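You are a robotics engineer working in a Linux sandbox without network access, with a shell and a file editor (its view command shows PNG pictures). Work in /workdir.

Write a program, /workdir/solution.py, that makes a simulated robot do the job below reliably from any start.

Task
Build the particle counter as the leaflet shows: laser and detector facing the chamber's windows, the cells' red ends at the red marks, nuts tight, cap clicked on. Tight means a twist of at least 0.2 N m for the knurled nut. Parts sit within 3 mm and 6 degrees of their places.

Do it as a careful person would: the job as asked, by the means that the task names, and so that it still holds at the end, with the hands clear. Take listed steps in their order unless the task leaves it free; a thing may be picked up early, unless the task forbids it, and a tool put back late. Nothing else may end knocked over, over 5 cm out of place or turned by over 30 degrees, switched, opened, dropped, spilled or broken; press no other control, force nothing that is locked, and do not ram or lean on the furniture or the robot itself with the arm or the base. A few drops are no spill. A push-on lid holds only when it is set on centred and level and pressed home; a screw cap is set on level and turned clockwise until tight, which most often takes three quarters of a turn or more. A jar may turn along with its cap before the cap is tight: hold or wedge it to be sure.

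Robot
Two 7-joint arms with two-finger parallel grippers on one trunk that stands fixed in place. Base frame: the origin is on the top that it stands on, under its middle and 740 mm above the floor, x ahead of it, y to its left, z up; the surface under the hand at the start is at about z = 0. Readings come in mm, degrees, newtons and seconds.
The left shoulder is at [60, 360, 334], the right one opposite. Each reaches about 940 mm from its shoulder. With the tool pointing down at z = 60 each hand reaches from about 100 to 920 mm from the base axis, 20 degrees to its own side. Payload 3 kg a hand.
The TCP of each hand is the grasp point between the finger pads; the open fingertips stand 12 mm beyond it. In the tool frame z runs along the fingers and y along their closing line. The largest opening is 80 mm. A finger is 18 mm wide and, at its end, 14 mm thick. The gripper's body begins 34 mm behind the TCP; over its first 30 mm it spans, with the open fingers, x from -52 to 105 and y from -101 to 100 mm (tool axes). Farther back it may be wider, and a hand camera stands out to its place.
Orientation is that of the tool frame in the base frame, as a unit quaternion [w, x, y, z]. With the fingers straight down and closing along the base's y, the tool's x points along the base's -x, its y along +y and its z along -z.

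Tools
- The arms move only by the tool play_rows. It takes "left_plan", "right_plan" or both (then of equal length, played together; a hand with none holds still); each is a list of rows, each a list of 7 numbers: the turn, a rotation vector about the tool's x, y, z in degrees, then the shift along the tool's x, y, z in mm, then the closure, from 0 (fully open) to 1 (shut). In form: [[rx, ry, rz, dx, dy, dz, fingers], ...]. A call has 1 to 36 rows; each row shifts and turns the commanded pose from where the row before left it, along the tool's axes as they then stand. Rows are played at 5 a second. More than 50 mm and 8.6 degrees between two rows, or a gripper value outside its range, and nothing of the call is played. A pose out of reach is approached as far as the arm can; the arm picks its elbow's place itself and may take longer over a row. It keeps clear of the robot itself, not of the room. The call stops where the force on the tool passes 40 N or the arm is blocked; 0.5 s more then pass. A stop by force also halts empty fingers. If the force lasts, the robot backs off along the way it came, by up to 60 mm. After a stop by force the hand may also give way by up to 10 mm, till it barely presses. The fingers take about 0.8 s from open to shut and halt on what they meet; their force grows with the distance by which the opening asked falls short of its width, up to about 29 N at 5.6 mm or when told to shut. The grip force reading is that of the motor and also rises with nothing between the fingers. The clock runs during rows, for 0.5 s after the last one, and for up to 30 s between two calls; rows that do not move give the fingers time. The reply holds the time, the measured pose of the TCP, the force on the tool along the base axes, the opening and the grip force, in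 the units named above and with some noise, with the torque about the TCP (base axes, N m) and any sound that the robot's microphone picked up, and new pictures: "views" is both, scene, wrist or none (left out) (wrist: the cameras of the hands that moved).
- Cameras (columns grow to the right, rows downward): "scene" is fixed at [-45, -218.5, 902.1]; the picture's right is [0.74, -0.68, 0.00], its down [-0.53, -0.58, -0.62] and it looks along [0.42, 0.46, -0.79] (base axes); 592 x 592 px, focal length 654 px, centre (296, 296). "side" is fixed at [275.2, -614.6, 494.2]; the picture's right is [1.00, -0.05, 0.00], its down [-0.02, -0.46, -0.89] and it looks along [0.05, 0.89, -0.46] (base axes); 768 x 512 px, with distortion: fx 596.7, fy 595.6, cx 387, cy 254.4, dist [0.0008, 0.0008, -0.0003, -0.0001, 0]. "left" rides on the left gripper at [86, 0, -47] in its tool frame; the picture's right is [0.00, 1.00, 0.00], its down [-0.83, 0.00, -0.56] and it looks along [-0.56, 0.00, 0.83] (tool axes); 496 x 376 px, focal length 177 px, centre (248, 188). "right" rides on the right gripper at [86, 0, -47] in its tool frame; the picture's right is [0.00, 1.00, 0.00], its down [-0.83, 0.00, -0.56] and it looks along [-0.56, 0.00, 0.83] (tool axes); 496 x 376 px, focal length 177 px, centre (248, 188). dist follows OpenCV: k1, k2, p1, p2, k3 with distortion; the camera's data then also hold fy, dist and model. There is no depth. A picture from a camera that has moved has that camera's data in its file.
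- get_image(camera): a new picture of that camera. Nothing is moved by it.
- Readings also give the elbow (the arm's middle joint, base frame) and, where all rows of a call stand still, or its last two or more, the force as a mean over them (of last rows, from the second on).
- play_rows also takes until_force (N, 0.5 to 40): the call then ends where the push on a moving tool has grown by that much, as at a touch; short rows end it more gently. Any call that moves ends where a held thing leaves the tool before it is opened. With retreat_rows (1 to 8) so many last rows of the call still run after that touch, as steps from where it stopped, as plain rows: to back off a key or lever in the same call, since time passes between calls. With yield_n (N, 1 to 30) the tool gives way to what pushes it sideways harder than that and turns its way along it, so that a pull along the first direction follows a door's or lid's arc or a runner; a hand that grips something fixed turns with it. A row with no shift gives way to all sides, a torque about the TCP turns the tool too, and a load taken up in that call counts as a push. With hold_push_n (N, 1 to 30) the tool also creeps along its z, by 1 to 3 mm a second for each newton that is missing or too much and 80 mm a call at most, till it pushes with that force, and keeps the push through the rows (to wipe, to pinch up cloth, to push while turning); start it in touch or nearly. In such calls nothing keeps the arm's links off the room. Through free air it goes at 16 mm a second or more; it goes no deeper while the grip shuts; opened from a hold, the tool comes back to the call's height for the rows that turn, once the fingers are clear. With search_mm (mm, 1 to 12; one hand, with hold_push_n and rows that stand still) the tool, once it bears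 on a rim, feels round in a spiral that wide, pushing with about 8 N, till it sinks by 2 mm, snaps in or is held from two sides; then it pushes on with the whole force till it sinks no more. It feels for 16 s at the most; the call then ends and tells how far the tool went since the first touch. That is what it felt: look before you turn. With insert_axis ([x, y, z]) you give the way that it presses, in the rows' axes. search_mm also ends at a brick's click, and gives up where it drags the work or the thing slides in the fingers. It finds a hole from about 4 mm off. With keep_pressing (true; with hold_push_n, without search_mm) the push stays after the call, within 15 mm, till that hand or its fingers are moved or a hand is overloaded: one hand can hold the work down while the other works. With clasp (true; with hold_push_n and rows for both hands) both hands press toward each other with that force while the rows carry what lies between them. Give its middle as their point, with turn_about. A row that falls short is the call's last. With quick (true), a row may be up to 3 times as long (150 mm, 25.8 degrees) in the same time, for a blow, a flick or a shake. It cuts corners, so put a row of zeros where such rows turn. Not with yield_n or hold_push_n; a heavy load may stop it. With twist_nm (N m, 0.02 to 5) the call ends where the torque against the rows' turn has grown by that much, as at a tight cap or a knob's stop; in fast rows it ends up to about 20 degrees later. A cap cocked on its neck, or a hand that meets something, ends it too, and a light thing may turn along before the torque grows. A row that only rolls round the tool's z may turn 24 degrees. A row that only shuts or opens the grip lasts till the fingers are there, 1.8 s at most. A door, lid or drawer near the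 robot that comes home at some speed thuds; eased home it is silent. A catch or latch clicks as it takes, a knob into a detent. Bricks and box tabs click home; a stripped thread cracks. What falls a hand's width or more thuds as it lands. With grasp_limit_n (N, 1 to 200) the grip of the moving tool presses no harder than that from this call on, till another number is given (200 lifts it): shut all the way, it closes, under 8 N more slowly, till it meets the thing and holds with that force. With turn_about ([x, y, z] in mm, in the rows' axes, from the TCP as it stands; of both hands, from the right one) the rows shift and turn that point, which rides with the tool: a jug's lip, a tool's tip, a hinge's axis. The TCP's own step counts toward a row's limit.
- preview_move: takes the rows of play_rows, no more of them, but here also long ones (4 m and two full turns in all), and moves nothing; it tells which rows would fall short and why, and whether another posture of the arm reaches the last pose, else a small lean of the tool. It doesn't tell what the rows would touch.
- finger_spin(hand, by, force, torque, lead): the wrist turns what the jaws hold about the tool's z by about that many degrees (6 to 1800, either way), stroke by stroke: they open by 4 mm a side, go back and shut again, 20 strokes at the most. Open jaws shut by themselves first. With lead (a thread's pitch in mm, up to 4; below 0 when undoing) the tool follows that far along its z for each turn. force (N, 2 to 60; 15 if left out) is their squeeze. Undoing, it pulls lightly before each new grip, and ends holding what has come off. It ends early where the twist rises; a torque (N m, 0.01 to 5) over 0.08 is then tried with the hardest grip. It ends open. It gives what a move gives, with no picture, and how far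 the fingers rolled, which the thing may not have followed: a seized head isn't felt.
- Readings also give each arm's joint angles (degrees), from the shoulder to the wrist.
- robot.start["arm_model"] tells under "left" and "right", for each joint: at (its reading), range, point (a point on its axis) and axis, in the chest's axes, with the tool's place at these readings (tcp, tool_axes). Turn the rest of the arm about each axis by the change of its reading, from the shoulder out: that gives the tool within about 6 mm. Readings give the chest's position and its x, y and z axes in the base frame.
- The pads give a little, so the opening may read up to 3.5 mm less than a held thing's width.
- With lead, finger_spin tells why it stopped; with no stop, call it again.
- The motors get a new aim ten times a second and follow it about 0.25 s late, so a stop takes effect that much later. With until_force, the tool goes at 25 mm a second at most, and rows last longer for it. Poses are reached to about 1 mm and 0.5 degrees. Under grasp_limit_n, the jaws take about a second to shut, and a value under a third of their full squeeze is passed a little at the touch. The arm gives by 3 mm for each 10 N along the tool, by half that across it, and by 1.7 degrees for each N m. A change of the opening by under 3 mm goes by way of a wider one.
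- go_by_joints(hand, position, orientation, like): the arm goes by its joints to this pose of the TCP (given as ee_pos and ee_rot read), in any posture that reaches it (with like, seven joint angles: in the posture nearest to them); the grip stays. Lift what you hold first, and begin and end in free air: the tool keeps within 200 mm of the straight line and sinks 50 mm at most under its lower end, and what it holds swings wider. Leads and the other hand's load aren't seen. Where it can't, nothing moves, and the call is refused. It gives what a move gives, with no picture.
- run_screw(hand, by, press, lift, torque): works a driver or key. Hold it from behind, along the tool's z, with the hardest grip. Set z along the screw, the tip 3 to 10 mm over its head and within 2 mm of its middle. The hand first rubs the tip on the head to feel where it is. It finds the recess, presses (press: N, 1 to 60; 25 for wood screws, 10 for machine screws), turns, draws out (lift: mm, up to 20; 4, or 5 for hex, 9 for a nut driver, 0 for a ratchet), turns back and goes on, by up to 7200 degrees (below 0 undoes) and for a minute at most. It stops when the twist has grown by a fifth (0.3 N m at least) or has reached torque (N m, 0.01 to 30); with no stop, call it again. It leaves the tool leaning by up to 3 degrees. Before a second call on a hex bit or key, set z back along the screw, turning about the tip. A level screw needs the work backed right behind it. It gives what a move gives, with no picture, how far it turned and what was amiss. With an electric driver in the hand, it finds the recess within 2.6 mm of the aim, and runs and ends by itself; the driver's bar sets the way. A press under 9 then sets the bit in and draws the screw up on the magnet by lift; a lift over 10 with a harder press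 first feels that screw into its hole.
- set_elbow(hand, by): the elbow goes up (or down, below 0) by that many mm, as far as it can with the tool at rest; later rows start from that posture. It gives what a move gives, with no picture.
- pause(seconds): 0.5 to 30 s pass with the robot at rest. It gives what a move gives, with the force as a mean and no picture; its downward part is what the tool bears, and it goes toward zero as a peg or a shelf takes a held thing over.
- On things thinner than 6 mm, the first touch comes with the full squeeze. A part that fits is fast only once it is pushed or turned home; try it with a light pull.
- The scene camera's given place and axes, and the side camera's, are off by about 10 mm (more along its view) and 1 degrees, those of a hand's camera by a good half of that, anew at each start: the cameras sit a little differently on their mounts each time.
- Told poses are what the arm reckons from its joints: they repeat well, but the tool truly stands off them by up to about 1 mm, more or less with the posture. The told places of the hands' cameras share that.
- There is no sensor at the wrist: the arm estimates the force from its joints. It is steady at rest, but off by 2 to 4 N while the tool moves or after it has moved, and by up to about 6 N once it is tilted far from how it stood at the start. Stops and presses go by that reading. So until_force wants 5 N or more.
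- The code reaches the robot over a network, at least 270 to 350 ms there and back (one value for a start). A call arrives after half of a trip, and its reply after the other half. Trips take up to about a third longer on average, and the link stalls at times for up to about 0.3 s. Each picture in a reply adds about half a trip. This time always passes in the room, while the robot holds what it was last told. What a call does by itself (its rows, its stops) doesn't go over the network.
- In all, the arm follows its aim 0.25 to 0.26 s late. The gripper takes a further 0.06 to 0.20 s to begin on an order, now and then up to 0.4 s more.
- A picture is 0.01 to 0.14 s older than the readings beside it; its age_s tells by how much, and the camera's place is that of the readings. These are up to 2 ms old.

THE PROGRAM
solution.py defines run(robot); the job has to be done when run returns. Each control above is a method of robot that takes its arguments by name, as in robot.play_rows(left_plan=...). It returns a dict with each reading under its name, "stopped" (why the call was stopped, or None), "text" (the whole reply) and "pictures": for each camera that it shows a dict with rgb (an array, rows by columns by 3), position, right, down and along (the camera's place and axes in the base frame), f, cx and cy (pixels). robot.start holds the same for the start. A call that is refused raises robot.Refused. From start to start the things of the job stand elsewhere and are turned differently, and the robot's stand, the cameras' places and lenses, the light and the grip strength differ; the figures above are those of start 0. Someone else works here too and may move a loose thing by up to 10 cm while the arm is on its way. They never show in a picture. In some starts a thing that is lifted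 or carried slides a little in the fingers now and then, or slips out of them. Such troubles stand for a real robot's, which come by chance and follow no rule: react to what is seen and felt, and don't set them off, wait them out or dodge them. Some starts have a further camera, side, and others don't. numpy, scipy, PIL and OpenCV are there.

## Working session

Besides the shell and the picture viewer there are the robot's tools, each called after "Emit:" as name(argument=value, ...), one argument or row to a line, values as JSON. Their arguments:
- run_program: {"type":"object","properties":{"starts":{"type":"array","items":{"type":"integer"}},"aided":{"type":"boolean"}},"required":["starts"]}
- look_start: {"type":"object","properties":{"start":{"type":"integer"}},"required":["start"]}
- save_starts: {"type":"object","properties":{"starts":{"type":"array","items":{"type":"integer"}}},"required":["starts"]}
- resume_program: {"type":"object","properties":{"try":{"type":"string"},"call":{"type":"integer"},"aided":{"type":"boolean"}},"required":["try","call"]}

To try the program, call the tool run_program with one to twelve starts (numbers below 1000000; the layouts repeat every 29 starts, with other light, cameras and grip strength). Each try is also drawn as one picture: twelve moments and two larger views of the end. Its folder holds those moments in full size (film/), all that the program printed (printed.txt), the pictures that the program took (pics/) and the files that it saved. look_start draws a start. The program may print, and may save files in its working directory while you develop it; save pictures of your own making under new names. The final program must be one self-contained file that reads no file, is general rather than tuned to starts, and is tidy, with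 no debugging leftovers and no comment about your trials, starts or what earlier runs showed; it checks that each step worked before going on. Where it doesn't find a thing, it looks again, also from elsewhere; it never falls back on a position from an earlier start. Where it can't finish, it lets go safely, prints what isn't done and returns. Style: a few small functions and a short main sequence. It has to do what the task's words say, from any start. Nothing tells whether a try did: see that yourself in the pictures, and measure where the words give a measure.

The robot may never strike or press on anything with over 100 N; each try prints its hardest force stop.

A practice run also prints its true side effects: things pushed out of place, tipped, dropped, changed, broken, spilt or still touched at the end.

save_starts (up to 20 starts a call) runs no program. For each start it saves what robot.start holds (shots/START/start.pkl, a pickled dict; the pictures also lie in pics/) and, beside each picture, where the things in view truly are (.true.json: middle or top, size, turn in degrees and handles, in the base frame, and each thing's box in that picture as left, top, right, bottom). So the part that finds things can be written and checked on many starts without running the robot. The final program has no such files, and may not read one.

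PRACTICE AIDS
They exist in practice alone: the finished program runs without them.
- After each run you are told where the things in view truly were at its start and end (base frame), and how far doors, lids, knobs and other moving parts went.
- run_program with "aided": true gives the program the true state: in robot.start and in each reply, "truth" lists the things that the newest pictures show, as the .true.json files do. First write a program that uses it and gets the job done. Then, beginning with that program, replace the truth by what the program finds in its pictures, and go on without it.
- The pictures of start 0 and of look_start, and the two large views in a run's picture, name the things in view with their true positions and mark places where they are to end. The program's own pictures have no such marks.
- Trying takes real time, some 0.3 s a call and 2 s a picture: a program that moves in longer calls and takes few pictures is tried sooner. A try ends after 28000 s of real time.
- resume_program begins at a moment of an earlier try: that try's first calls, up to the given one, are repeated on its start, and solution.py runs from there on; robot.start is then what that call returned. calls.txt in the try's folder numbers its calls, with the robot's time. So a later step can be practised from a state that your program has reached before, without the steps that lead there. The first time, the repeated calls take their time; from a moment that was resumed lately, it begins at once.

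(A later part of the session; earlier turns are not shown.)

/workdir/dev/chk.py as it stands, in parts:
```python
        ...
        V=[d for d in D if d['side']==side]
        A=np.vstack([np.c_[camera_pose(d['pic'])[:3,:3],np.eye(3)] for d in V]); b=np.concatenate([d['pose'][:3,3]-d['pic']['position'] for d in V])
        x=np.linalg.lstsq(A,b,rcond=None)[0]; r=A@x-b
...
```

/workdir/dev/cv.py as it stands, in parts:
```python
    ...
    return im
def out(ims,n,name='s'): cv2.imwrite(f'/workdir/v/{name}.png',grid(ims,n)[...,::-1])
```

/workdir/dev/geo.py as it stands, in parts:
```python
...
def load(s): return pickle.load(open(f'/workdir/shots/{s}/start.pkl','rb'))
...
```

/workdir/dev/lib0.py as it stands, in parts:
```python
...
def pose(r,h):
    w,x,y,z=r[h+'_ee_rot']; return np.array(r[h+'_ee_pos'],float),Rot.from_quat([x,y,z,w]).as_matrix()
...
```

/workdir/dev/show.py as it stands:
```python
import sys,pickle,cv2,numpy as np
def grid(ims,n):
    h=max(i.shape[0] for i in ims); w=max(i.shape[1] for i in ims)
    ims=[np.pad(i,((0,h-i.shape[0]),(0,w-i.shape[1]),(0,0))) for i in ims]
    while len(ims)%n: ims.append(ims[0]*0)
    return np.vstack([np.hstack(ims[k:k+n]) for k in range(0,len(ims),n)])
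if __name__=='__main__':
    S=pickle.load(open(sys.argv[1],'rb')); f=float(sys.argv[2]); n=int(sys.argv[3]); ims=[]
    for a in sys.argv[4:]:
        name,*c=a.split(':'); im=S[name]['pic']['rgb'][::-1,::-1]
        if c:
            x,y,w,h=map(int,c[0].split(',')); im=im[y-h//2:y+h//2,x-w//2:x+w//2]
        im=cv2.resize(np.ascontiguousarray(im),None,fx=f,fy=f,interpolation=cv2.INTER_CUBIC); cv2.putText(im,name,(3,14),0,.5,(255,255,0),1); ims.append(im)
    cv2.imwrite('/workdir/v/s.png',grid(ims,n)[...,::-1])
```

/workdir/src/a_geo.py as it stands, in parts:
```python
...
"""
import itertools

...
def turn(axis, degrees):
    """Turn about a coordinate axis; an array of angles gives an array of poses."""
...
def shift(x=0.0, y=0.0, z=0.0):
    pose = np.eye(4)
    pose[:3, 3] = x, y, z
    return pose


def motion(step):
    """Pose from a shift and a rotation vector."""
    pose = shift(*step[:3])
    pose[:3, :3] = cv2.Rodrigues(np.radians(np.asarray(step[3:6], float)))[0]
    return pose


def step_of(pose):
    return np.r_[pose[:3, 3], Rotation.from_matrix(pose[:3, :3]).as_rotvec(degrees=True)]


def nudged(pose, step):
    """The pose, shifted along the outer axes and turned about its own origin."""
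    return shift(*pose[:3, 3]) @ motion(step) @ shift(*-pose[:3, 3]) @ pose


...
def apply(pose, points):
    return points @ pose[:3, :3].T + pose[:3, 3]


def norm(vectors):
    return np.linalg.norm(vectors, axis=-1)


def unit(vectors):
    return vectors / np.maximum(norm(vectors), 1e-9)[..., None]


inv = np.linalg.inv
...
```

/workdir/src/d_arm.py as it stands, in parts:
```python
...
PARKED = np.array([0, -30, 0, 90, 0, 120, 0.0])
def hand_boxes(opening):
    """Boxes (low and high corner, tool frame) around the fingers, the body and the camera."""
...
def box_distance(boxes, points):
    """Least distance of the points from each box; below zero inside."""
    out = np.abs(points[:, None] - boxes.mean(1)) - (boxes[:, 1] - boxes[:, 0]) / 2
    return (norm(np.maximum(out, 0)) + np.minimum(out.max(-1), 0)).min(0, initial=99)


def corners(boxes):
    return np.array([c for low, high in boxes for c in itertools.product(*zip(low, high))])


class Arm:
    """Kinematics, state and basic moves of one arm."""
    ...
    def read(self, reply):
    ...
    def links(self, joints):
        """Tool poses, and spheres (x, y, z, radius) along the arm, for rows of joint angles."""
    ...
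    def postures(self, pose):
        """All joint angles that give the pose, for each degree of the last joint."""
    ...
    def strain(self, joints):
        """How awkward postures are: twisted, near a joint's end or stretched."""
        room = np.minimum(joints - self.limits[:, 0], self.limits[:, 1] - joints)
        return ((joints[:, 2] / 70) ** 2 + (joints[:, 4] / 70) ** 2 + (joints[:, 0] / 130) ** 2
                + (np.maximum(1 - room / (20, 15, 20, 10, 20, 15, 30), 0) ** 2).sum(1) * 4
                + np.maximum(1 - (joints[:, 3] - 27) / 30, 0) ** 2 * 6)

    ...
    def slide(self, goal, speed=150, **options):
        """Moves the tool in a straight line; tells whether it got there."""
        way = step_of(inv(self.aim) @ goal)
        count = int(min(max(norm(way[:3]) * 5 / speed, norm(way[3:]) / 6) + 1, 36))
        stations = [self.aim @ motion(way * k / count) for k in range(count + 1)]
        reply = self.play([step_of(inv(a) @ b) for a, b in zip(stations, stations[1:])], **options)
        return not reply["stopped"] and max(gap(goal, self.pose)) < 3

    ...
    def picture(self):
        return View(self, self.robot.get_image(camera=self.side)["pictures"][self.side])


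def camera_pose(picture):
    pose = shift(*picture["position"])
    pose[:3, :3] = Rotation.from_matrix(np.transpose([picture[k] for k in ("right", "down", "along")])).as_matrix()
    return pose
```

View /workdir/v/s.png

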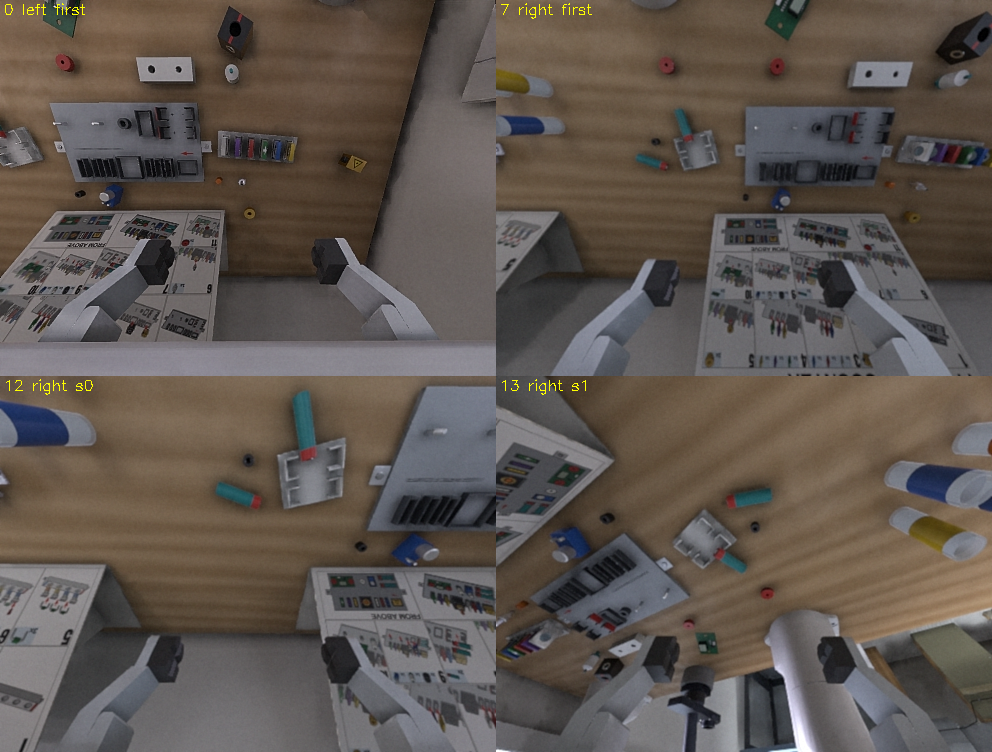

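```bash
cd /workdir && cat > dev/main_close.py <<'E'
import pickle,time
class View:
    def __init__(s,arm,pic): s.d=dict(pic=pic,side=arm.side,pose=arm.pose,opening=arm.opening,joints=arm.joints)
def boxpts(c,size,yaw,step=6):
    g=np.stack(np.meshgrid(*[np.linspace(-s/2,s/2,int(s/step)+2) for s in size]),-1).reshape(-1,3)
    return apply(shift(*c)@turn(Z,yaw),g)
def run(robot):
    L,R=Arm(robot,'left'),Arm(robot,'right'); D=[]; tr=robot.start['truth']
    P=[boxpts(t['centre'],np.array(t['size'])+(20 if t['tilt'] else 0),t['yaw']) for t in tr]
    P+=[boxpts((380,54,20),(170,300,40),0,12),boxpts((243,148,11),(40,100,24),0),boxpts((277,-214,10),(90,90,20),0,10),boxpts((0,0,100),(120,100,200),0,15)]
    P+=[boxpts((60,360,100),(170,170,200),0,15),boxpts((60,-360,100),(170,170,200),0,15),boxpts((300,-560,60),(400,200,120),0,20)]
    s,y=np.meshgrid(np.arange(0,310,10),np.arange(-145,295,10)); P.append(np.c_[528+s.ravel()*.477,y.ravel(),s.ravel()*.879])
    P=np.vstack(P); B=hand_boxes(80); tree=cKDTree(P)
    def clear(arm,q):
        T,S=arm.links(q); T=T[0]; S=S[0]
        near=P[tree.query_ball_point(T[:3,3],200)]
        a=box_distance(B,apply(inv(T),near)).min() if len(near) else 99
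        b=(tree.query(S[3:,:3])[0]-S[3:,3]).min()
        return min(a,b+20,apply(T,corners(B))[:,2].min(),(640-S[:,1]-S[:,3]).min()+20)
    def line(arm,a,b): return min(clear(arm,a+(b-a)*k) for k in np.linspace(0,1,14))
    def best(arm,T,ref):
        q=arm.postures(T)
        if not len(q): return None
        c=arm.strain(q)+(np.abs(q-ref).max(1)/200)**2
        return q[np.argmin(c)] if c.min()<7 else None
    def swing(arm,q): arm.swing(q,arm.links(q)[0][0])
    def goto(arm,T):
        q=best(arm,T,arm.joints)
        if q is None or clear(arm,q)<10: return False
        try:
            if line(arm,arm.joints,q)<9:
                if arm.pose[2,3]<170: arm.slide(shift(0,0,100)@arm.aim)
                up=best(arm,shift(0,0,100)@T,q)
                if up is None: return False
                if line(arm,arm.joints,q)<9:
                    if line(arm,arm.joints,up)<9 or line(arm,up,q)<9: return False
                    swing(arm,up)
            swing(arm,q)
        except robot.Refused: return False
        return True
    def park(arm):
        if arm.pose[2,3]<200: arm.slide(shift(0,0,120)@arm.aim)
        swing(arm,PARKED)
    def look(arm,name,c,az,el,dist):
        cam=shift(*c)@turn(Z,az)@turn(Y,el)@shift(-dist)@turn(Y,90)@turn(Z,90)
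        T=cam@inv(arm.told_mount)
        if goto(arm,T): D.append(dict(arm.picture().d,name=f'{name}_{az}_{el}')); return True
    get=lambda n,k=0:[t for t in tr if t['name']==n][k]['centre']
    park(R); park(L)
    for arm,items in ((L,[('plate',(380,54,8)),('rack',(337,362,35)),('chamber',get('scattering chamber')),('jet',get('sample jet')),('cap',(441,386,8)),('sleeve',get('sheath sleeve')),('stand',(243,148,15)),('nut',(241,13,7)),('board',(443,-192,3)),('tray',(277,-214,8)),('cell',get('battery cell',1)),('capsule',get('exhaust capsule')),('pA',(335,150,12)),('pB',(335,60,12)),('pC',(335,-40,20)),('pD',(430,150,14)),('pE',(430,0,14))]),
                      (R,[('plate',(380,54,8)),('laser',get('laser module')),('spacer',get('spacer sleeve')),('pump',get('air pump'))])):
        for name,c in items:
            n=0
            if name=='plate':
                for az,el in((0,70),(90,60),(-90,60),(170,75),(45,45),(-45,85)): n+=bool(look(arm,name,c,az,el,230))
            else:
                for az in (-135,-60,15,100) if arm is L else (135,60,-15,-100):
                    for el in (28,40,55):
                        if look(arm,name,c,az,el,115 if name not in('rack',) else 130): n+=1; break
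                n+=bool(look(arm,name,c,0,85,140) or look(arm,name,c,90,85,140) or look(arm,name,c,-90,85,140))
            print(name,n,end='; ')
        park(arm)
    pickle.dump(dict(D=D,start=robot.start),open('D.pkl','wb'))
E
cat src/a_geo.py src/d_arm.py dev/main_close.py > solution.py; python - <<'E'
import pickle,numpy as np
np.set_printoptions(suppress=True,precision=2)
exec(open('/workdir/solution.py').read())
p=pickle.load(open('/workdir/dev/D9.pkl','rb'))['D'][1]
M=inv(p['pose'])@camera_pose(p['pic'])
cam=shift(400,0,0)@turn(Z,0)@turn(Y,56)@shift(-115)@turn(Y,90)@turn(Z,90)
print(cam@inv(M))
E
```

```text
[[ -1.     0.    -0.01 420.24]
 [  0.     1.    -0.    -0.67]
 [  0.01  -0.    -1.    47.47]
 [  0.     0.     0.     1.  ]]
```

Emit:
run_program(
  starts=[9],
  aided=true,
)

```text
start 9: the program ran to its end; ended at 305 s after 136 calls; force stops 0; side effects: none; picture: runs/010_start9/film.png
truly, at the start (base frame, mm): focusing lens middle [338.0, 403.0, 31.0], turned -91.0 degrees; aperture plate middle [336.0, 349.0, 31.0], turned -91.0 degrees; shaping lens middle [335.0, 295.0, 31.0], turned -91.0 degrees; beam stop middle [338.0, 430.0, 31.0], turned -91.0 degrees; collecting lens middle [336.0, 322.0, 31.0], turned -91.0 degrees; detector plate middle [337.0, 376.0, 31.0], turned -91.0 degrees; laser module middle [121.0, 163.0, 18.0], turned 77.0 degrees; scattering chamber middle [228.0, 331.0, 23.0], turned -116.0 degrees; sheath sleeve middle [474.0, 95.0, 12.0], turned -27.0 degrees; sample jet middle [255.0, 269.0, 20.0], turned -166.0 degrees; exhaust capsule middle [199.0, -57.0, 28.0], turned -146.0 degrees; air pump middle [551.0, -196.0, 22.0], turned 37.0 degrees; battery cell middle [146.0, -242.0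, 9.0], turned 109.0 degrees; battery cell middle [252.0, -129.0, 9.0], turned -131.0 degrees; spacer sleeve middle [150.0, 50.0, 7.0], turned -29.0 degrees; spacer sleeve middle [109.0, 55.0, 7.0], turned -40.0 degrees
truly, at the end (base frame, mm): focusing lens middle [338.0, 403.0, 31.0], turned -91.0 degrees; aperture plate middle [336.0, 349.0, 31.0], turned -91.0 degrees; shaping lens middle [335.0, 295.0, 31.0], turned -91.0 degrees; beam stop middle [338.0, 430.0, 31.0], turned -91.0 degrees; collecting lens middle [336.0, 322.0, 31.0], turned -91.0 degrees; detector plate middle [337.0, 376.0, 31.0], turned -91.0 degrees; laser module middle [121.0, 163.0, 18.0], turned 77.0 degrees; scattering chamber middle [228.0, 331.0, 23.0], turned -116.0 degrees; sheath sleeve middle [474.0, 95.0, 12.0], turned -27.0 degrees; sample jet middle [255.0, 269.0, 20.0], turned -166.0 degrees; exhaust capsule middle [199.0, -57.0, 28.0], turned -146.0 degrees; air pump middle [551.0, -196.0, 22.0], turned 37.0 degrees; battery cell middle [146.0, -242.0, 9.0], turned 109.0 degrees; battery cell middle [252.0, -129.0, 9.0], turned -131.0 degrees; spacer sleeve middle [150.0, 50.0, 7.0], turned -29.0 degrees; spacer sleeve middle [109.0, 55.0, 7.0], turned -40.0 degrees
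plate 6; rack 3; chamber 0; jet 0; cap 2; sleeve 2; stand 3; nut 0; board 0; tray 0; cell 0; capsule 0; pA 2; pB 2; pC 5; pD 4; pE 2; plate 6; laser 3; spacer 3; pump 2;
```

```bash
cd /workdir && cp runs/010_start9/D.pkl dev/C9.pkl && cat > dev/crop.py <<'E'
import sys,pickle,cv2,numpy as np
sys.path.insert(0,'/workdir/dev')
from show import grid
D=pickle.load(open(sys.argv[1],'rb'))['D']; ims=[]; w=int(sys.argv[2]); f=float(sys.argv[3])
for i,d in enumerate(D):
    if d['name'].split('_')[0] in sys.argv[5:]:
        im=d['pic']['rgb'][::-1,::-1][188-w//2:188+w//2,248-w//2:248+w//2]
        im=cv2.resize(np.ascontiguousarray(im),None,fx=f,fy=f,interpolation=cv2.INTER_CUBIC); cv2.putText(im,f"{i} {d['name']}",(3,14),0,.5,(255,255,0),1); ims.append(im)
cv2.imwrite('/workdir/v/s.png',grid(ims,int(sys.argv[4]))[...,::-1])
E
python dev/crop.py dev/C9.pkl 100 3 5 cap sleeve laser spacer pump rack
```

```text
(no output)
```

View /workdir/v/s.png

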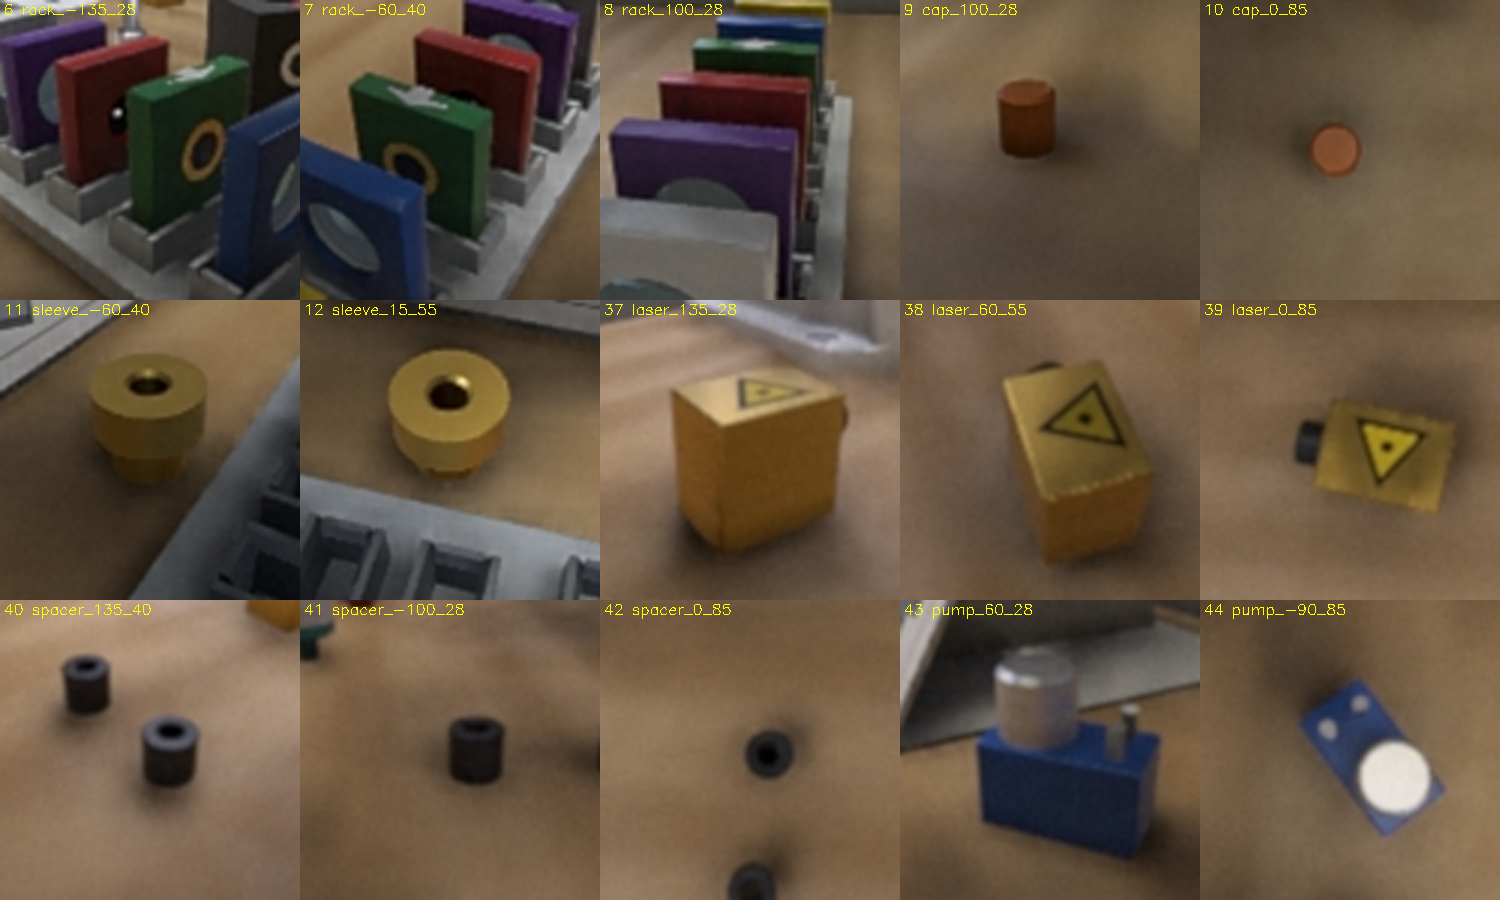

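```bash
cd /workdir && cat > src/b_shapes.py <<'E'
# ---------------------------------------------------------------- shapes

FACETS = 24


def block(colour, x, y, z):
    """A box; each extent is a range, or a width about zero."""
    (x0, x1), (y0, y1) = (e if np.ndim(e) else (-e / 2, e / 2) for e in (x, y))
    return np.array([[(x0, y0, h), (x1, y0, h), (x1, y1, h), (x0, y1, h)] for h in z], float), colour


def rod(colour, width, z):
    """A round bar along z; two widths make a cone."""
    angle = np.arange(FACETS) * 2 * np.pi / FACETS
    return np.array([np.c_[np.cos(angle) * w / 2, np.sin(angle) * w / 2, np.full(FACETS, h)]
                     for w, h in zip(np.resize(width, 2), z)]), colour


def placed(pose, *solids):
    return [(apply(pose, rings), colour) for rings, colour in solids]


def rim(colour, x, y, z, wall):
    """Four walls round an opening."""
    return [solid for side in (1, -1) for solid in (
        block(colour, sorted((side * x / 2, side * (x / 2 + wall))), y + 2 * wall, z),
        block(colour, x, sorted((side * y / 2, side * (y / 2 + wall))), z))]


class Shape:
    """Convex solids, with their planes and with points along their edges and on their skin."""

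    def __init__(self, solids, spacing=1.5):
        planes, edges, patches = [], [], []
        for number, ((low, high), _) in enumerate(solids):
            low2, high2 = np.roll(low, -1, 0), np.roll(high, -1, 0)
            sides = unit(np.cross(low2 - low, high - low))
            up = np.tile(unit(high.mean(0) - low.mean(0)), (len(low), 1))
            normals, anchors = np.vstack([sides, -up[0], up[0]]), np.vstack([low, low[0], high[0]])
            planes.append(np.resize(np.c_[normals, -(normals * anchors).sum(1)], (FACETS + 2, 4)))
            edges += [np.stack(e, 1) for e in ((low, low2, sides, -up), (high, high2, sides, up),
                                               (low, high, sides, np.roll(sides, 1, 0)))]
            for a, b, c, normal in ((low, low2, high, sides), (high, low2, high2, sides),
                                    (low, low2, 0 * low + low.mean(0), -up), (high, high2, 0 * low + high.mean(0), up)):
                patches.append(np.c_[a, b, c, normal, np.full(len(low), number)])
        self.planes = np.array(planes)
        self.colours = np.array([COLOUR_NAMES.index(colour) for _, colour in solids])
        self.balls = np.array([[*r.mean((0, 1)), norm(r - r.mean((0, 1))).max()] for r, _ in solids])
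        self.corners = np.vstack([rings.reshape(-1, 3) for rings, _ in solids])
        self.middle = (self.corners.min(0) + self.corners.max(0)) / 2
        self.radius = norm(self.corners - self.middle).max()
        self.sample_edges(np.vstack(edges), spacing)
        self.sample_skin(np.vstack(patches), spacing)

    def sample_edges(self, edges, spacing):
        counts = (norm(edges[:, 1] - edges[:, 0]) / spacing).round().astype(int)
        start, end, *faces = np.repeat(edges, counts, 0).transpose(1, 0, 2)
        share = np.concatenate([(np.arange(n) + 0.5) / n for n in counts if n])
        points = start + (end - start) * share[:, None]
        free = self.depth_of(points) < 0.05
        self.edge_points, self.edge_ways = points[free], unit(end - start)[free]
        self.edge_faces = np.array(faces)[:, free]

    def sample_skin(self, patches, spacing):
        a, b, c = patches[:, :3], patches[:, 3:6], patches[:, 6:9]
        area = np.cumsum(norm(np.cross(b - a, c - a)) / 2)
        k = np.searchsorted(area, np.arange(0, area[-1], 4 * spacing ** 2))
        weights = np.random.default_rng(0).dirichlet((1, 1, 1), len(k))
        points, normals = (np.stack([a[k], b[k], c[k]], 1) * weights[..., None]).sum(1), patches[k, 9:12]
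        free = self.depth_of(points + 0.02 * normals) < 0
        self.skin, self.skin_normals = points[free], normals[free]
        self.skin_colours = self.colours[patches[k, 12].astype(int)][free]

    def depth_of(self, points):
        """How deep the points lie inside."""
        return np.max([-(points @ p[:, :3].T + p[:, 3]).max(1) for p in self.planes], 0)

    def hits(self, origin, rays):
        """Ray numbers, distances, solids and normals of all meetings with the unit rays."""
        offsets = self.balls[:, :3] - origin
        ray, solid = np.nonzero((offsets ** 2).sum(1) - (rays @ offsets.T) ** 2 < self.balls[:, 3] ** 2)
        slope = np.einsum("npk,nk->np", self.planes[solid, :, :3], rays[ray])
        reach = -(self.planes @ np.r_[origin, 1])[solid] / np.where(slope == 0, 1e-12, slope)
        entries = np.where(slope < 0, reach, -1e9)
        entry = entries.max(1)
        met = (entry > 0) & (entry < np.where(slope >= 0, reach, 1e9).min(1))
        return ray[met], entry[met], solid[met], self.planes[solid, entries.argmax(1), :3][met]


class Thing:
    def __init__(self, shape, pose=None):
        self.shape, self.pose = shape, pose

    @property
    def middle(self):
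        return apply(self.pose, self.shape.middle)


def cast(things, origin, rays):
    """Distance, owner, colour and normal of what each ray meets first; owner -1 is the table."""
    with np.errstate(divide="ignore"):
        depth = np.where(rays[:, Z] < 0, -origin[Z] / rays[:, Z], 1e5)
    owner, colour, normal = np.full(len(rays), -1), np.full(len(rays), WOOD), np.tile([0, 0, 1.0], (len(rays), 1))
    for number, thing in enumerate(things):
        offset, turned = thing.middle - origin, thing.pose[:3, :3]
        near = np.flatnonzero(offset @ offset - (rays @ offset) ** 2 < thing.shape.radius ** 2)
        if len(near):
            ray, distance, solid, facing = thing.shape.hits((origin - thing.pose[:3, 3]) @ turned, rays[near] @ turned)
            order = np.argsort(-distance)
            order = order[distance[order] < depth[near[ray[order]]]]
            k = near[ray[order]]
            depth[k], owner[k] = distance[order], number
            colour[k], normal[k] = thing.shape.colours[solid[order]], facing[order] @ turned.T
    return depth, owner, colour, normal


E
cat > dev/lib.py <<'E'
import pickle,sys,time,glob
import numpy as np
np.set_printoptions(suppress=True,linewidth=170,precision=2)
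def src(*names):
    for n in names:
        f=glob.glob(f'/workdir/src/{n}*.py')[0]; exec(compile(open(f).read(),f,'exec'),globals())
E
python dev/crop.py dev/C9.pkl 200 2.4 3 pA pB pC pD pE; python - <<'E'
import cv2
im=cv2.imread('/workdir/v/s.png'); print(im.shape)
import pickle
D=pickle.load(open('/workdir/dev/C9.pkl','rb'))['D']; print([(i,d['name']) for i,d in enumerate(D) if d['name'][0]=='p'])
import sys; sys.path.insert(0,'/workdir/dev')
from show import grid
ims=[im[480*(k//3):480*(k//3)+480,480*(k%3):480*(k%3)+480] for k in (0,2,4,6,9,13)]
cv2.imwrite('/workdir/v/s.png',grid(ims,3))
E
```

```text
(2400, 1440, 3)
[(0, 'plate_0_70'), (1, 'plate_90_60'), (2, 'plate_-90_60'), (3, 'plate_170_75'), (4, 'plate_45_45'), (5, 'plate_-45_85'), (16, 'pA_100_40'), (17, 'pA_0_85'), (18, 'pB_-60_40'), (19, 'pB_0_85'), (20, 'pC_-135_28'), (21, 'pC_-60_28'), (22, 'pC_15_40'), (23, 'pC_100_28'), (24, 'pC_0_85'), (25, 'pD_-135_28'), (26, 'pD_-60_40'), (27, 'pD_15_40'), (28, 'pD_100_40'), (29, 'pE_15_28'), (30, 'pE_0_85'), (31, 'plate_0_70'), (32, 'plate_90_60'), (33, 'plate_-90_60'), (34, 'plate_170_75'), (35, 'plate_45_45'), (36, 'plate_-45_85'), (43, 'pump_60_28'), (44, 'pump_-90_85')]
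```

View /workdir/v/s.png

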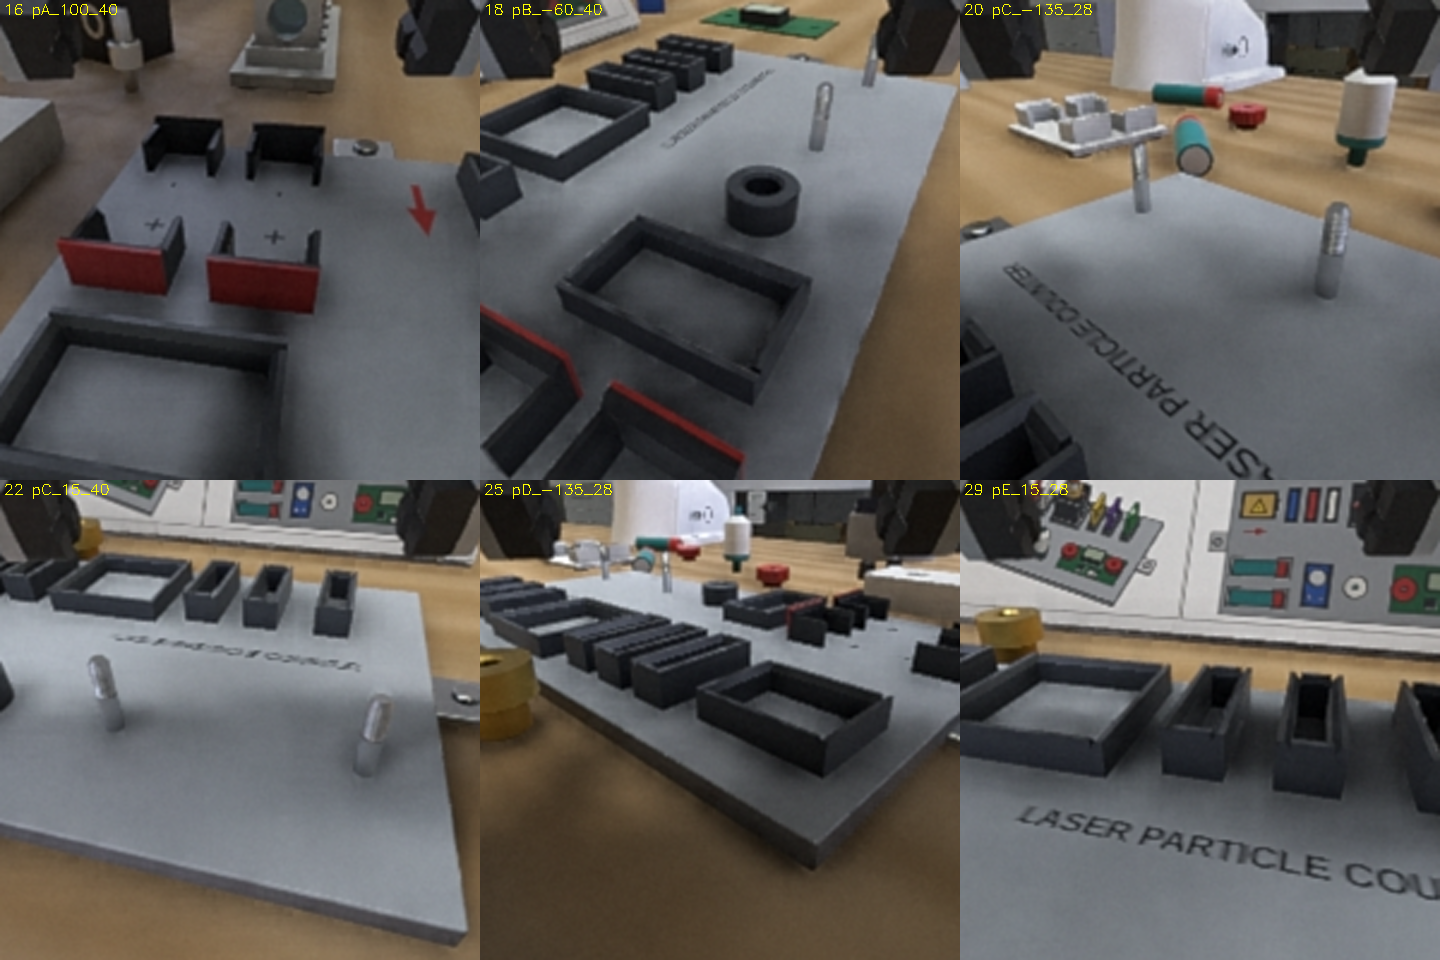

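```bash
cd /workdir && cat > src/b0_colours.py <<'E'
# ---------------------------------------------------------------- colours

# Typical red, green and blue of each material; bright metal has none of its own.
COLOURS = {
    "wood": (160, 122, 82), "grey": (150, 153, 158), "dark": (48, 48, 52), "white": (185, 182, 178),
    "red": (160, 42, 40), "orange": (175, 85, 30), "gold": (160, 115, 40), "yellow": (175, 145, 35),
    "green": (35, 105, 55), "teal": (35, 115, 115), "blue": (38, 68, 135), "purple": (90, 48, 125),
    "metal": (150, 140, 130), "any": (128, 128, 128),
}
COLOUR_NAMES = list(COLOURS)
WOOD, METAL, ANY = (COLOUR_NAMES.index(name) for name in ("wood", "metal", "any"))


def tint(rgb):
    """Two coordinates of colour that shade does not change, and a damped one of brightness."""
    return np.log(np.asarray(rgb, np.float32) + 6) @ np.float32([[0.7, -0.4, 0.15], [0, 0.8, 0.15], [-0.7, -0.4, 0.15]])


TINTS = tint(list(COLOURS.values()))


E
cat > src/c0_view.py <<'E'
# ---------------------------------------------------------------- pictures

class View:
    """A picture of a hand camera, with its colours referred to the table's wood."""

    def __init__(self, arm, picture):
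        self.arm, self.told = arm, camera_pose(picture)
        self.focal, self.centre = picture["f"], np.array([picture["cx"], picture["cy"]]) - 0.5
        self.rgb = cv2.GaussianBlur(np.float32(picture["rgb"]), (0, 0), 0.5)
        self.size = np.array(self.rgb.shape[1::-1])
        self.opening = arm.opening
        self.tints = tint(self.rgb)
        self.tints -= self.wood() - TINTS[WOOD]

    @property
    def pose(self):
        return shift(*self.arm.told_offset) @ self.told @ self.arm.correction

    def wood(self):
        """The commonest wood-like tint."""
        tints = self.tints[:280:4, ::4].reshape(-1, 3)
        wood = TINTS[WOOD]
        for spread in (0.15, 0.15, 0.1, 0.07, 0.07):
            wood = np.average(tints, 0, np.exp(-(norm(tints[:, :2] - wood[:2]) / spread) ** 2 / 2) + 1e-12)
        return np.float32(wood)

    def pixels(self, points, pose=None):
        pose = self.pose if pose is None else pose
        seen = (points - pose[:3, 3]) @ pose[:3, :3]
        return seen[..., :2] / np.maximum(seen[..., 2:], 1e-3) * self.focal + self.centre

    def rays(self, pixels):
        return unit(np.c_[(pixels - self.centre) / self.focal, np.ones(len(pixels))]) @ self.pose[:3, :3].T

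    def inside(self, pixels, margin=2):
        return ((pixels > margin) & (pixels < self.size - 1 - margin)).all(-1)

    def cast(self, things, pixels):
        hand = Thing(hand_shape(round(self.opening)), self.pose @ inv(self.arm.mount))
        return cast([*things, hand], self.pose[:3, 3], self.rays(pixels))

    def outline(self, thing, others):
        """The thing's edge points that show, their pixels, their normals and the change of tint across them."""
        shape, eye = thing.shape, apply(inv(thing.pose), self.pose[:3, 3])
        facing = (shape.edge_faces * (eye - shape.edge_points)).sum(-1) > 0
        sharp = (shape.edge_faces[0] * shape.edge_faces[1]).sum(-1) < 0.8
        pixels = self.pixels(apply(thing.pose, shape.edge_points))
        k = np.flatnonzero(((facing[0] != facing[1]) | facing[0] & sharp) & self.inside(pixels, 4))
        way = self.pixels(apply(thing.pose, shape.edge_points[k] + 0.1 * shape.edge_ways[k])) - pixels[k]
        normals = unit(way)[:, ::-1] * (1, -1)
        sides = np.vstack([pixels[k] - 0.4 * normals, pixels[k] + 0.4 * normals])
        depth, owner, colour, face = (a.reshape(2, len(k), *a.shape[1:]) for a in self.cast([thing, *others], sides))
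        distance = norm(eye - shape.edge_points[k])
        covered = ((depth < distance * 0.975) & (owner != 0)).any(0) | (depth < distance * 0.975).all(0)
        plain = (colour[0] == colour[1]) & ((face[0] * face[1]).sum(-1) > 0.8)
        shows = (owner == 0).any(0) & ~covered & ~plain & (colour != ANY).any(0)
        change = (TINTS[colour[1]] - TINTS[colour[0]]) * (colour < METAL).all(0)[:, None]
        return shape.edge_points[k][shows], pixels[k][shows], normals[shows], change[shows]

    def match(self, thing, others, reach):
        """For each edge point that shows: the point, its normal, where the picture has that edge, and how surely."""
        points, pixels, normals, change = self.outline(thing, others)
        steps = np.arange(-reach - 2, reach + 2.1, 0.5)
        line = pixels[:, None] + steps[:, None] * normals[:, None]
        along = 0.7 * normals[:, None, ::-1] * (1, -1)
        rgb, tints = (sample(image, line + along) + sample(image, line - along) for image in (self.rgb, self.tints))
        slope = norm(rgb[:, 5:-1] - rgb[:, 1:-5]) + norm(rgb[:, 4:-2] - rgb[:, 2:-4])
        before, here, after = slope[:, :-2], slope[:, 1:-1], slope[:, 2:]
        seen = (tints[:, 7:-1] - tints[:, 1:-7]) / 2
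        wanted = np.maximum(norm(change), 1e-6)[:, None]
        trust = np.where(wanted > 0.2, (seen * change[:, None]).sum(-1) / wanted / np.minimum(0.7 * wanted, 0.4),
                         np.minimum(norm(seen) / 0.25, 0.6)).clip(0, 1)
        trust *= (here >= before) & (here > after)
        best = np.arange(len(points)), (trust * np.sqrt(here) * np.exp(-(steps[4:-4] / reach) ** 2)).argmax(1)
        fine = (0.25 * (before - after) / np.minimum(before + after - 2 * here, -1e-6))[best].clip(-0.25, 0.25)
        return points, normals, pixels + (steps[4:-4][best[1]] + fine)[:, None] * normals, trust[best]


def sample(image, pixels):
    """The image between its pixels, for a table of pixels."""
    if not pixels.size:
        return np.zeros(pixels.shape[:-1] + image.shape[2:])
    return cv2.remap(image, np.float32(pixels), None, cv2.INTER_LINEAR, borderMode=cv2.BORDER_REPLICATE)


@functools.lru_cache(None)
def hand_shape(opening):
    """What the hand may hide from its own camera."""
    return Shape([block("any", *zip(low, high)) for low, high in hand_boxes(opening)[:7] + [(-1,) * 3, (1,) * 3]], 20)


def settle(misses, start, spread, rounds=4):
    """Robust least squares: the values, held near zero by their spreads, that make the weighted misses small."""
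    values = np.array(start, float)
    for _ in range(rounds):
        miss, weight = misses(values)
        slopes = np.transpose([(misses(values + step)[0] - miss) / 0.01 for step in 0.01 * np.eye(len(values))])
        weight = weight / (1 + (miss / max(0.3, 1.2 * np.median(np.abs(miss[weight > 0.1])))) ** 2)
        stiffness = slopes.T * weight @ slopes + np.diag(1 / np.square(spread))
        values -= np.linalg.solve(stiffness, slopes.T * weight @ miss + values / np.square(spread))
    return values


E
sed -i 's/^import itertools/import functools\nimport itertools/' src/a_geo.py
cat > dev/lib.py <<'E'
import pickle,sys,time,glob
import numpy as np
np.set_printoptions(suppress=True,linewidth=170,precision=2)
for f in sorted(glob.glob('/workdir/src/*.py')):
    if f.split('/')[-1][0] in 'abcde': exec(compile(open(f).read(),f,'exec'),globals())
def grid(ims,n):
    h=max(i.shape[0] for i in ims); w=max(i.shape[1] for i in ims)
    ims=[np.pad(i,((0,h-i.shape[0]),(0,w-i.shape[1]),(0,0))) for i in ims]
    while len(ims)%n: ims.append(ims[0]*0)
    return np.vstack([np.hstack(ims[k:k+n]) for k in range(0,len(ims),n)])
def out(ims,n,name='s'): cv2.imwrite(f'/workdir/v/{name}.png',grid(ims,n)[...,::-1])
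class FakeArm:
    def __init__(s,side):
        s.side=side; s.told_offset=np.zeros(3); s.correction=np.eye(4); s.opening=80
    @property
    def mount(s): return s.told_mount@s.correction
def load(name):
    """views of a data file, with fake arms"""
    F=pickle.load(open(f'/workdir/dev/{name}.pkl','rb')); arms={h:FakeArm(h) for h in('left','right')}; V=[]
    if 'D' in F: D=F['D']
    else:
        D=[]
        for n,s in F.items():
            w,x,y,z=s['rot']; T=shift(*s['pos']); T[:3,:3]=Rotation.from_quat([x,y,z,w]).as_matrix(); D.append(dict(pic=s['pic'],side=s['h'],pose=T,opening=s['w'],name=n))
    for h,a in arms.items():
        W=[d for d in D if d['side']==h]
        A=np.vstack([np.c_[camera_pose(d['pic'])[:3,:3],np.eye(3)] for d in W]); b=np.concatenate([d['pose'][:3,3]-d['pic']['position'] for d in W])
        a.bias=np.linalg.lstsq(A,b,rcond=None)[0][3:]; a.told_offset=a.bias.copy()
        a.told_mount=motion(np.mean([step_of(inv(d['pose'])@shift(*a.bias)@camera_pose(d['pic'])) for d in W],0))
    for d in D:
        a=arms[d['side']]; a.opening=d['opening']; v=View(a,d['pic']); v.name=d['name']; v.raw=d['pic']['rgb']; V.append(v)
    return V,arms,F.get('start')
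def draw(v,things,others=(),f=3,box=None,matches=False,gain=1,size=None):
    im=cv2.resize(np.clip(v.raw*float(gain),0,255).astype('u1'),None,fx=f,fy=f,interpolation=cv2.INTER_CUBIC); P=[]
    for t in things:
        rest=[o for o in (*things,*others) if o is not t]
        pts,pix,nor,ch=v.outline(t,rest); P.append(pix)
        for p in pix: cv2.circle(im,tuple(((p+.5)*f*16-8).round().astype(int)),8,(0,255,0),-1,cv2.LINE_AA,4)
        if matches:
            _,_,tg,tr=v.match(t,rest,2)
            for p in tg[tr>.3]: cv2.circle(im,tuple(((p+.5)*f*16-8).round().astype(int)),8,(255,0,255),-1,cv2.LINE_AA,4)
    if box:
        c=v.pixels(things[0].middle); c=((c+.5)*f).astype(int); h=int(box*f/2)
        im=np.pad(im,((h,h),(h,h),(0,0))); c=np.clip(c,0,np.array(im.shape[1::-1])-2*h); im=im[c[1]:c[1]+2*h,c[0]:c[0]+2*h]
    im=np.ascontiguousarray(im[::-1,::-1])
    if size: im=cv2.resize(im,(size,size),interpolation=cv2.INTER_AREA)
    cv2.putText(im,getattr(v,'name',''),(3,14),0,.45,(255,255,0),1); return im
E
cat > dev/refine.py <<'E'
"""joint refinement of shape parameters, poses and camera mounts"""
exec(open('/workdir/dev/lib.py').read())
def edge_table(solids):
    E=[]
    for (low,high),_ in solids:
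        E+=[np.stack([low,np.roll(low,-1,0)],1),np.stack([high,np.roll(high,-1,0)],1),np.stack([low,high],1)]
    return np.vstack(E)
def point_slopes(build,P,keys,pts):
    """d(point)/d(param) for edge points"""
    E=edge_table(build(P)); d=E[:,1]-E[:,0]; L2=np.maximum((d*d).sum(1),1e-9); idx=[];fr=[]
    for c in range(0,len(pts),500):
        p=pts[c:c+500,None]; t=(((p-E[:,0])*d).sum(-1)/L2).clip(0,1); e=norm(E[:,0]+t[...,None]*d-p).argmin(1); idx.append(e); fr.append(t[np.arange(len(e)),e])
    idx=np.concatenate(idx); fr=np.concatenate(fr)[:,None]; S=[]
    for k in keys:
        F=(edge_table(build(dict(P,**{k:P[k]+.01})))-E)[idx]/.01; S.append(F[:,0]*(1-fr)+F[:,1]*fr)
    return np.array(S).reshape(len(keys),len(pts),3)
def refine(build,P,keys,items,arms=(),reaches=(3,2,1.5,1.5),spacing=1.5,free=(0,1,5),others=lambda it:[],verbose=True,armfree=range(6)):
    """items: list of [pose, views]; arms whose mounts are to be fitted"""
    free=list(free); armfree=list(armfree); nk,nf,na=len(keys),len(free),len(armfree)
    for reach in reaches:
        shape=Shape(build(P),spacing); n=nk+nf*len(items)+na*len(arms); J=[];R=[];W=[]
        for i,it in enumerate(items):
            th=Thing(shape,it[0])
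            for v in it[1]:
                pts,nor,tg,tr=v.match(th,others(it),reach); k=tr>.15
                if k.sum()<3: continue
                pts,nor,tg,tr=pts[k],nor[k],tg[k],tr[k]
                f=lambda p,T=it[0],C=v.pose:((v.pixels(apply(T,p),C)-tg)*nor).sum(1)
                r=f(pts); j=np.zeros((len(r),n))
                for a,S in enumerate(point_slopes(build,P,keys,pts) if keys else []): j[:,a]=(f(pts+.01*S)-r)/.01
                for a,c in enumerate(free): j[:,nk+nf*i+a]=(f(pts,nudged(it[0],np.eye(6)[c]*.01))-r)/.01
                if v.arm in arms:
                    for a,c in enumerate(armfree): j[:,nk+nf*len(items)+na*list(arms).index(v.arm)+a]=(f(pts,it[0],v.pose@motion(np.eye(6)[c]*.01))-r)/.01
                J.append(j);R.append(r);W.append(tr)
        J=np.vstack(J);R=np.concatenate(R);W=np.concatenate(W); x=np.zeros(n)
        for _ in range(8):
            r=R+J@x; w=W/(1+(r/max(.25,1.2*np.median(abs(r))))**2); H=J.T*w@J+np.eye(n)*.3; x-=np.linalg.solve(H,J.T*w@r+.3*x)
        for a,k in enumerate(keys): P[k]+=x[a]
        for i,it in enumerate(items):
            s=np.zeros(6); s[free]=x[nk+nf*i:nk+nf*i+nf]; it[0]=nudged(it[0],s)
        for i,a in enumerate(arms):
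            s=np.zeros(6); s[armfree]=x[nk+nf*len(items)+na*i:][:na]; a.correction=a.correction@motion(s)
        if verbose: print(f'reach {reach} n {len(r)} med {np.median(abs(r)):.3f} in {np.mean(abs(r)<.5):.2f} step {abs(x).max():.2f}')
    if keys: print({k:round(float(P[k]),2) for k in keys})
    return shape
E
cat > dev/m_plate.py <<'E'
exec(open('/workdir/dev/refine.py').read())
def plate(P):
    g=type('g',(),P); w=g.wall
    S=[block('grey',(-g.X,g.X),(-g.Y,g.Y),(0,g.T))]
    S+=placed(shift(g.lx,g.ly),*rim('dark',g.lw,g.ll,(g.T,g.lh),w))
    S+=placed(shift(g.cx,g.cy),*rim('dark',g.cw,g.cw,(g.T,g.ch),w))
    for k in range(6): S+=placed(shift(g.sx,P[f's{k}']),*rim('dark',g.sw,g.sl,(g.T,g.sh),w))
    S+=placed(shift(g.px,g.py),*rim('dark',g.pw,g.pl,(g.T,g.ph),w))
    S+=placed(shift(g.rx,g.ry),rod('dark',g.rd,(g.T,g.rh)),rod('any',g.ri,(g.rh,g.rh+.05)))
    for y in(g.t0,g.t1): S+=placed(shift(g.tx,y),rod('metal',g.td,(g.T,g.th)))
    for x in(g.b0,g.b1):
        S+=placed(shift(x,g.by),block('dark',g.bw+2*w,(g.bl,g.bl+w),(g.T,g.bh)),block('dark',g.bw+2*w,(-g.bl-w,-g.bl),(g.T,g.bh)),block('red',g.bw+2*w,(-g.bl-w-g.red,-g.bl-w),(g.T,g.bh)),
            *[block('dark',sorted((s*g.bw/2,s*(g.bw/2+w))),sorted((e*g.bl,e*g.bi)),(g.T,g.bh)) for s in(1,-1) for e in(1,-1)])
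    return S
P=dict(X=85,Y=150,T=8,wall=2.5,lx=50,ly=120,lw=27,ll=37,lh=17,cx=50,cy=-11.5,cw=45,ch=17,sx=50,sw=35,sl=9,sh=20,s0=79,s1=56,s2=33,s3=-56,s4=-80,s5=-109,px=-44,py=40,pw=45,pl=25,ph=17,rx=-44,ry=-2,rd=22,rh=20,ri=10,tx=-44,t0=-52,t1=-128,td=6,th=36,b0=-25.5,b1=-61.5,by=108,bw=19,bl=33,bi=20,bh=20,red=1.5)
if __name__=='__main__':
    V,arms,st=load('C9'); L=arms['left']; R=arms['right']
    far=[v for v in V if v.name.startswith('plate')]; near=[v for v in V if v.name[:2] in('pA','pB','pC','pD','pE')]
    items=[[shift(380,54),[v for v in far if v.arm is a]] for a in(L,R)]
    t=time.time(); refine(plate,P,[],items,[L,R],(8,6,4,3,2),3,free=(0,1,2,5)); print(time.time()-t)
    items[0][1]+=near
    sh=refine(plate,P,[k for k in P],items,[L,R],(4,3,3,2,2,1.5,1.5),2,free=(0,1,2,5))
    for it,a in zip(items,(L,R)): print(step_of(it[0]),step_of(a.correction),a.bias)
    pickle.dump((P,[it[0] for it in items],L.correction,R.correction),open('/workdir/dev/plate9.pkl','wb'))
    th=Thing(sh,items[0][0]); n={v.name:v for v in near}
    out([draw(n[k],[th],f=3)[200:900,300:1100] for k in('pA_100_40','pB_-60_40','pD_-135_28','pC_15_40')],2)
E
python dev/m_plate.py
```

```text
reach 8 n 16631 med 2.074 in 0.14 step 10.61
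reach 6 n 19336 med 1.061 in 0.28 step 10.36
reach 4 n 22036 med 0.672 in 0.40 step 7.49
reach 3 n 22675 med 0.593 in 0.44 step 1.60
reach 2 n 21481 med 0.534 in 0.47 step 0.29
1.933279275894165
reach 4 n 61023 med 0.509 in 0.49 step 2.52
reach 3 n 61890 med 0.475 in 0.52 step 0.59
reach 3 n 62473 med 0.476 in 0.52 step 0.59
reach 2 n 63029 med 0.448 in 0.54 step 0.23
reach 2 n 63147 med 0.447 in 0.54 step 0.13
reach 1.5 n 60910 med 0.419 in 0.57 step 0.11
reach 1.5 n 60709 med 0.418 in 0.57 step 0.03
{'X': 83.82, 'Y': 149.79, 'T': 7.53, 'wall': 1.54, 'lx': 49.07, 'ly': 117.75, 'lw': 29.1, 'll': 39.32, 'lh': 17.72, 'cx': 48.98, 'cy': -11.18, 'cw': 46.97, 'ch': 17.57, 'sx': 49.13, 'sw': 37.39, 'sl': 11.4, 'sh': 20.56, 's0': 77.79, 's1': 55.79, 's2': 33.89, 's3': -56.21, 's4': -82.11, 's5': -111.99, 'px': -43.72, 'py': 39.82, 'pw': 47.09, 'pl': 27.2, 'ph': 16.46, 'rx': -43.97, 'ry': -2.04, 'rd': 21.54, 'rh': 19.23, 'ri': 11.03, 'tx': -43.92, 't0': -52.19, 't1': -128.28, 'td': 5.61, 'th': 36.0, 'b0': -25.95, 'b1': -61.81, 'by': 106.88, 'bw': 21.52, 'bl': 34.44, 'bi': 18.99, 'bh': 21.48, 'red': 1.01}
[370.75  50.4    0.2    0.     0.     0.06] [ 0.48 -6.09 -7.9  -0.01 -0.13  0.54] [-0.88 -0.43  0.19]
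[370.54  50.4    1.12   0.     0.     0.82] [  3.59   1.26 -25.82   0.13   0.48  -0.57] [ 0.67 -0.19  1.03]
```

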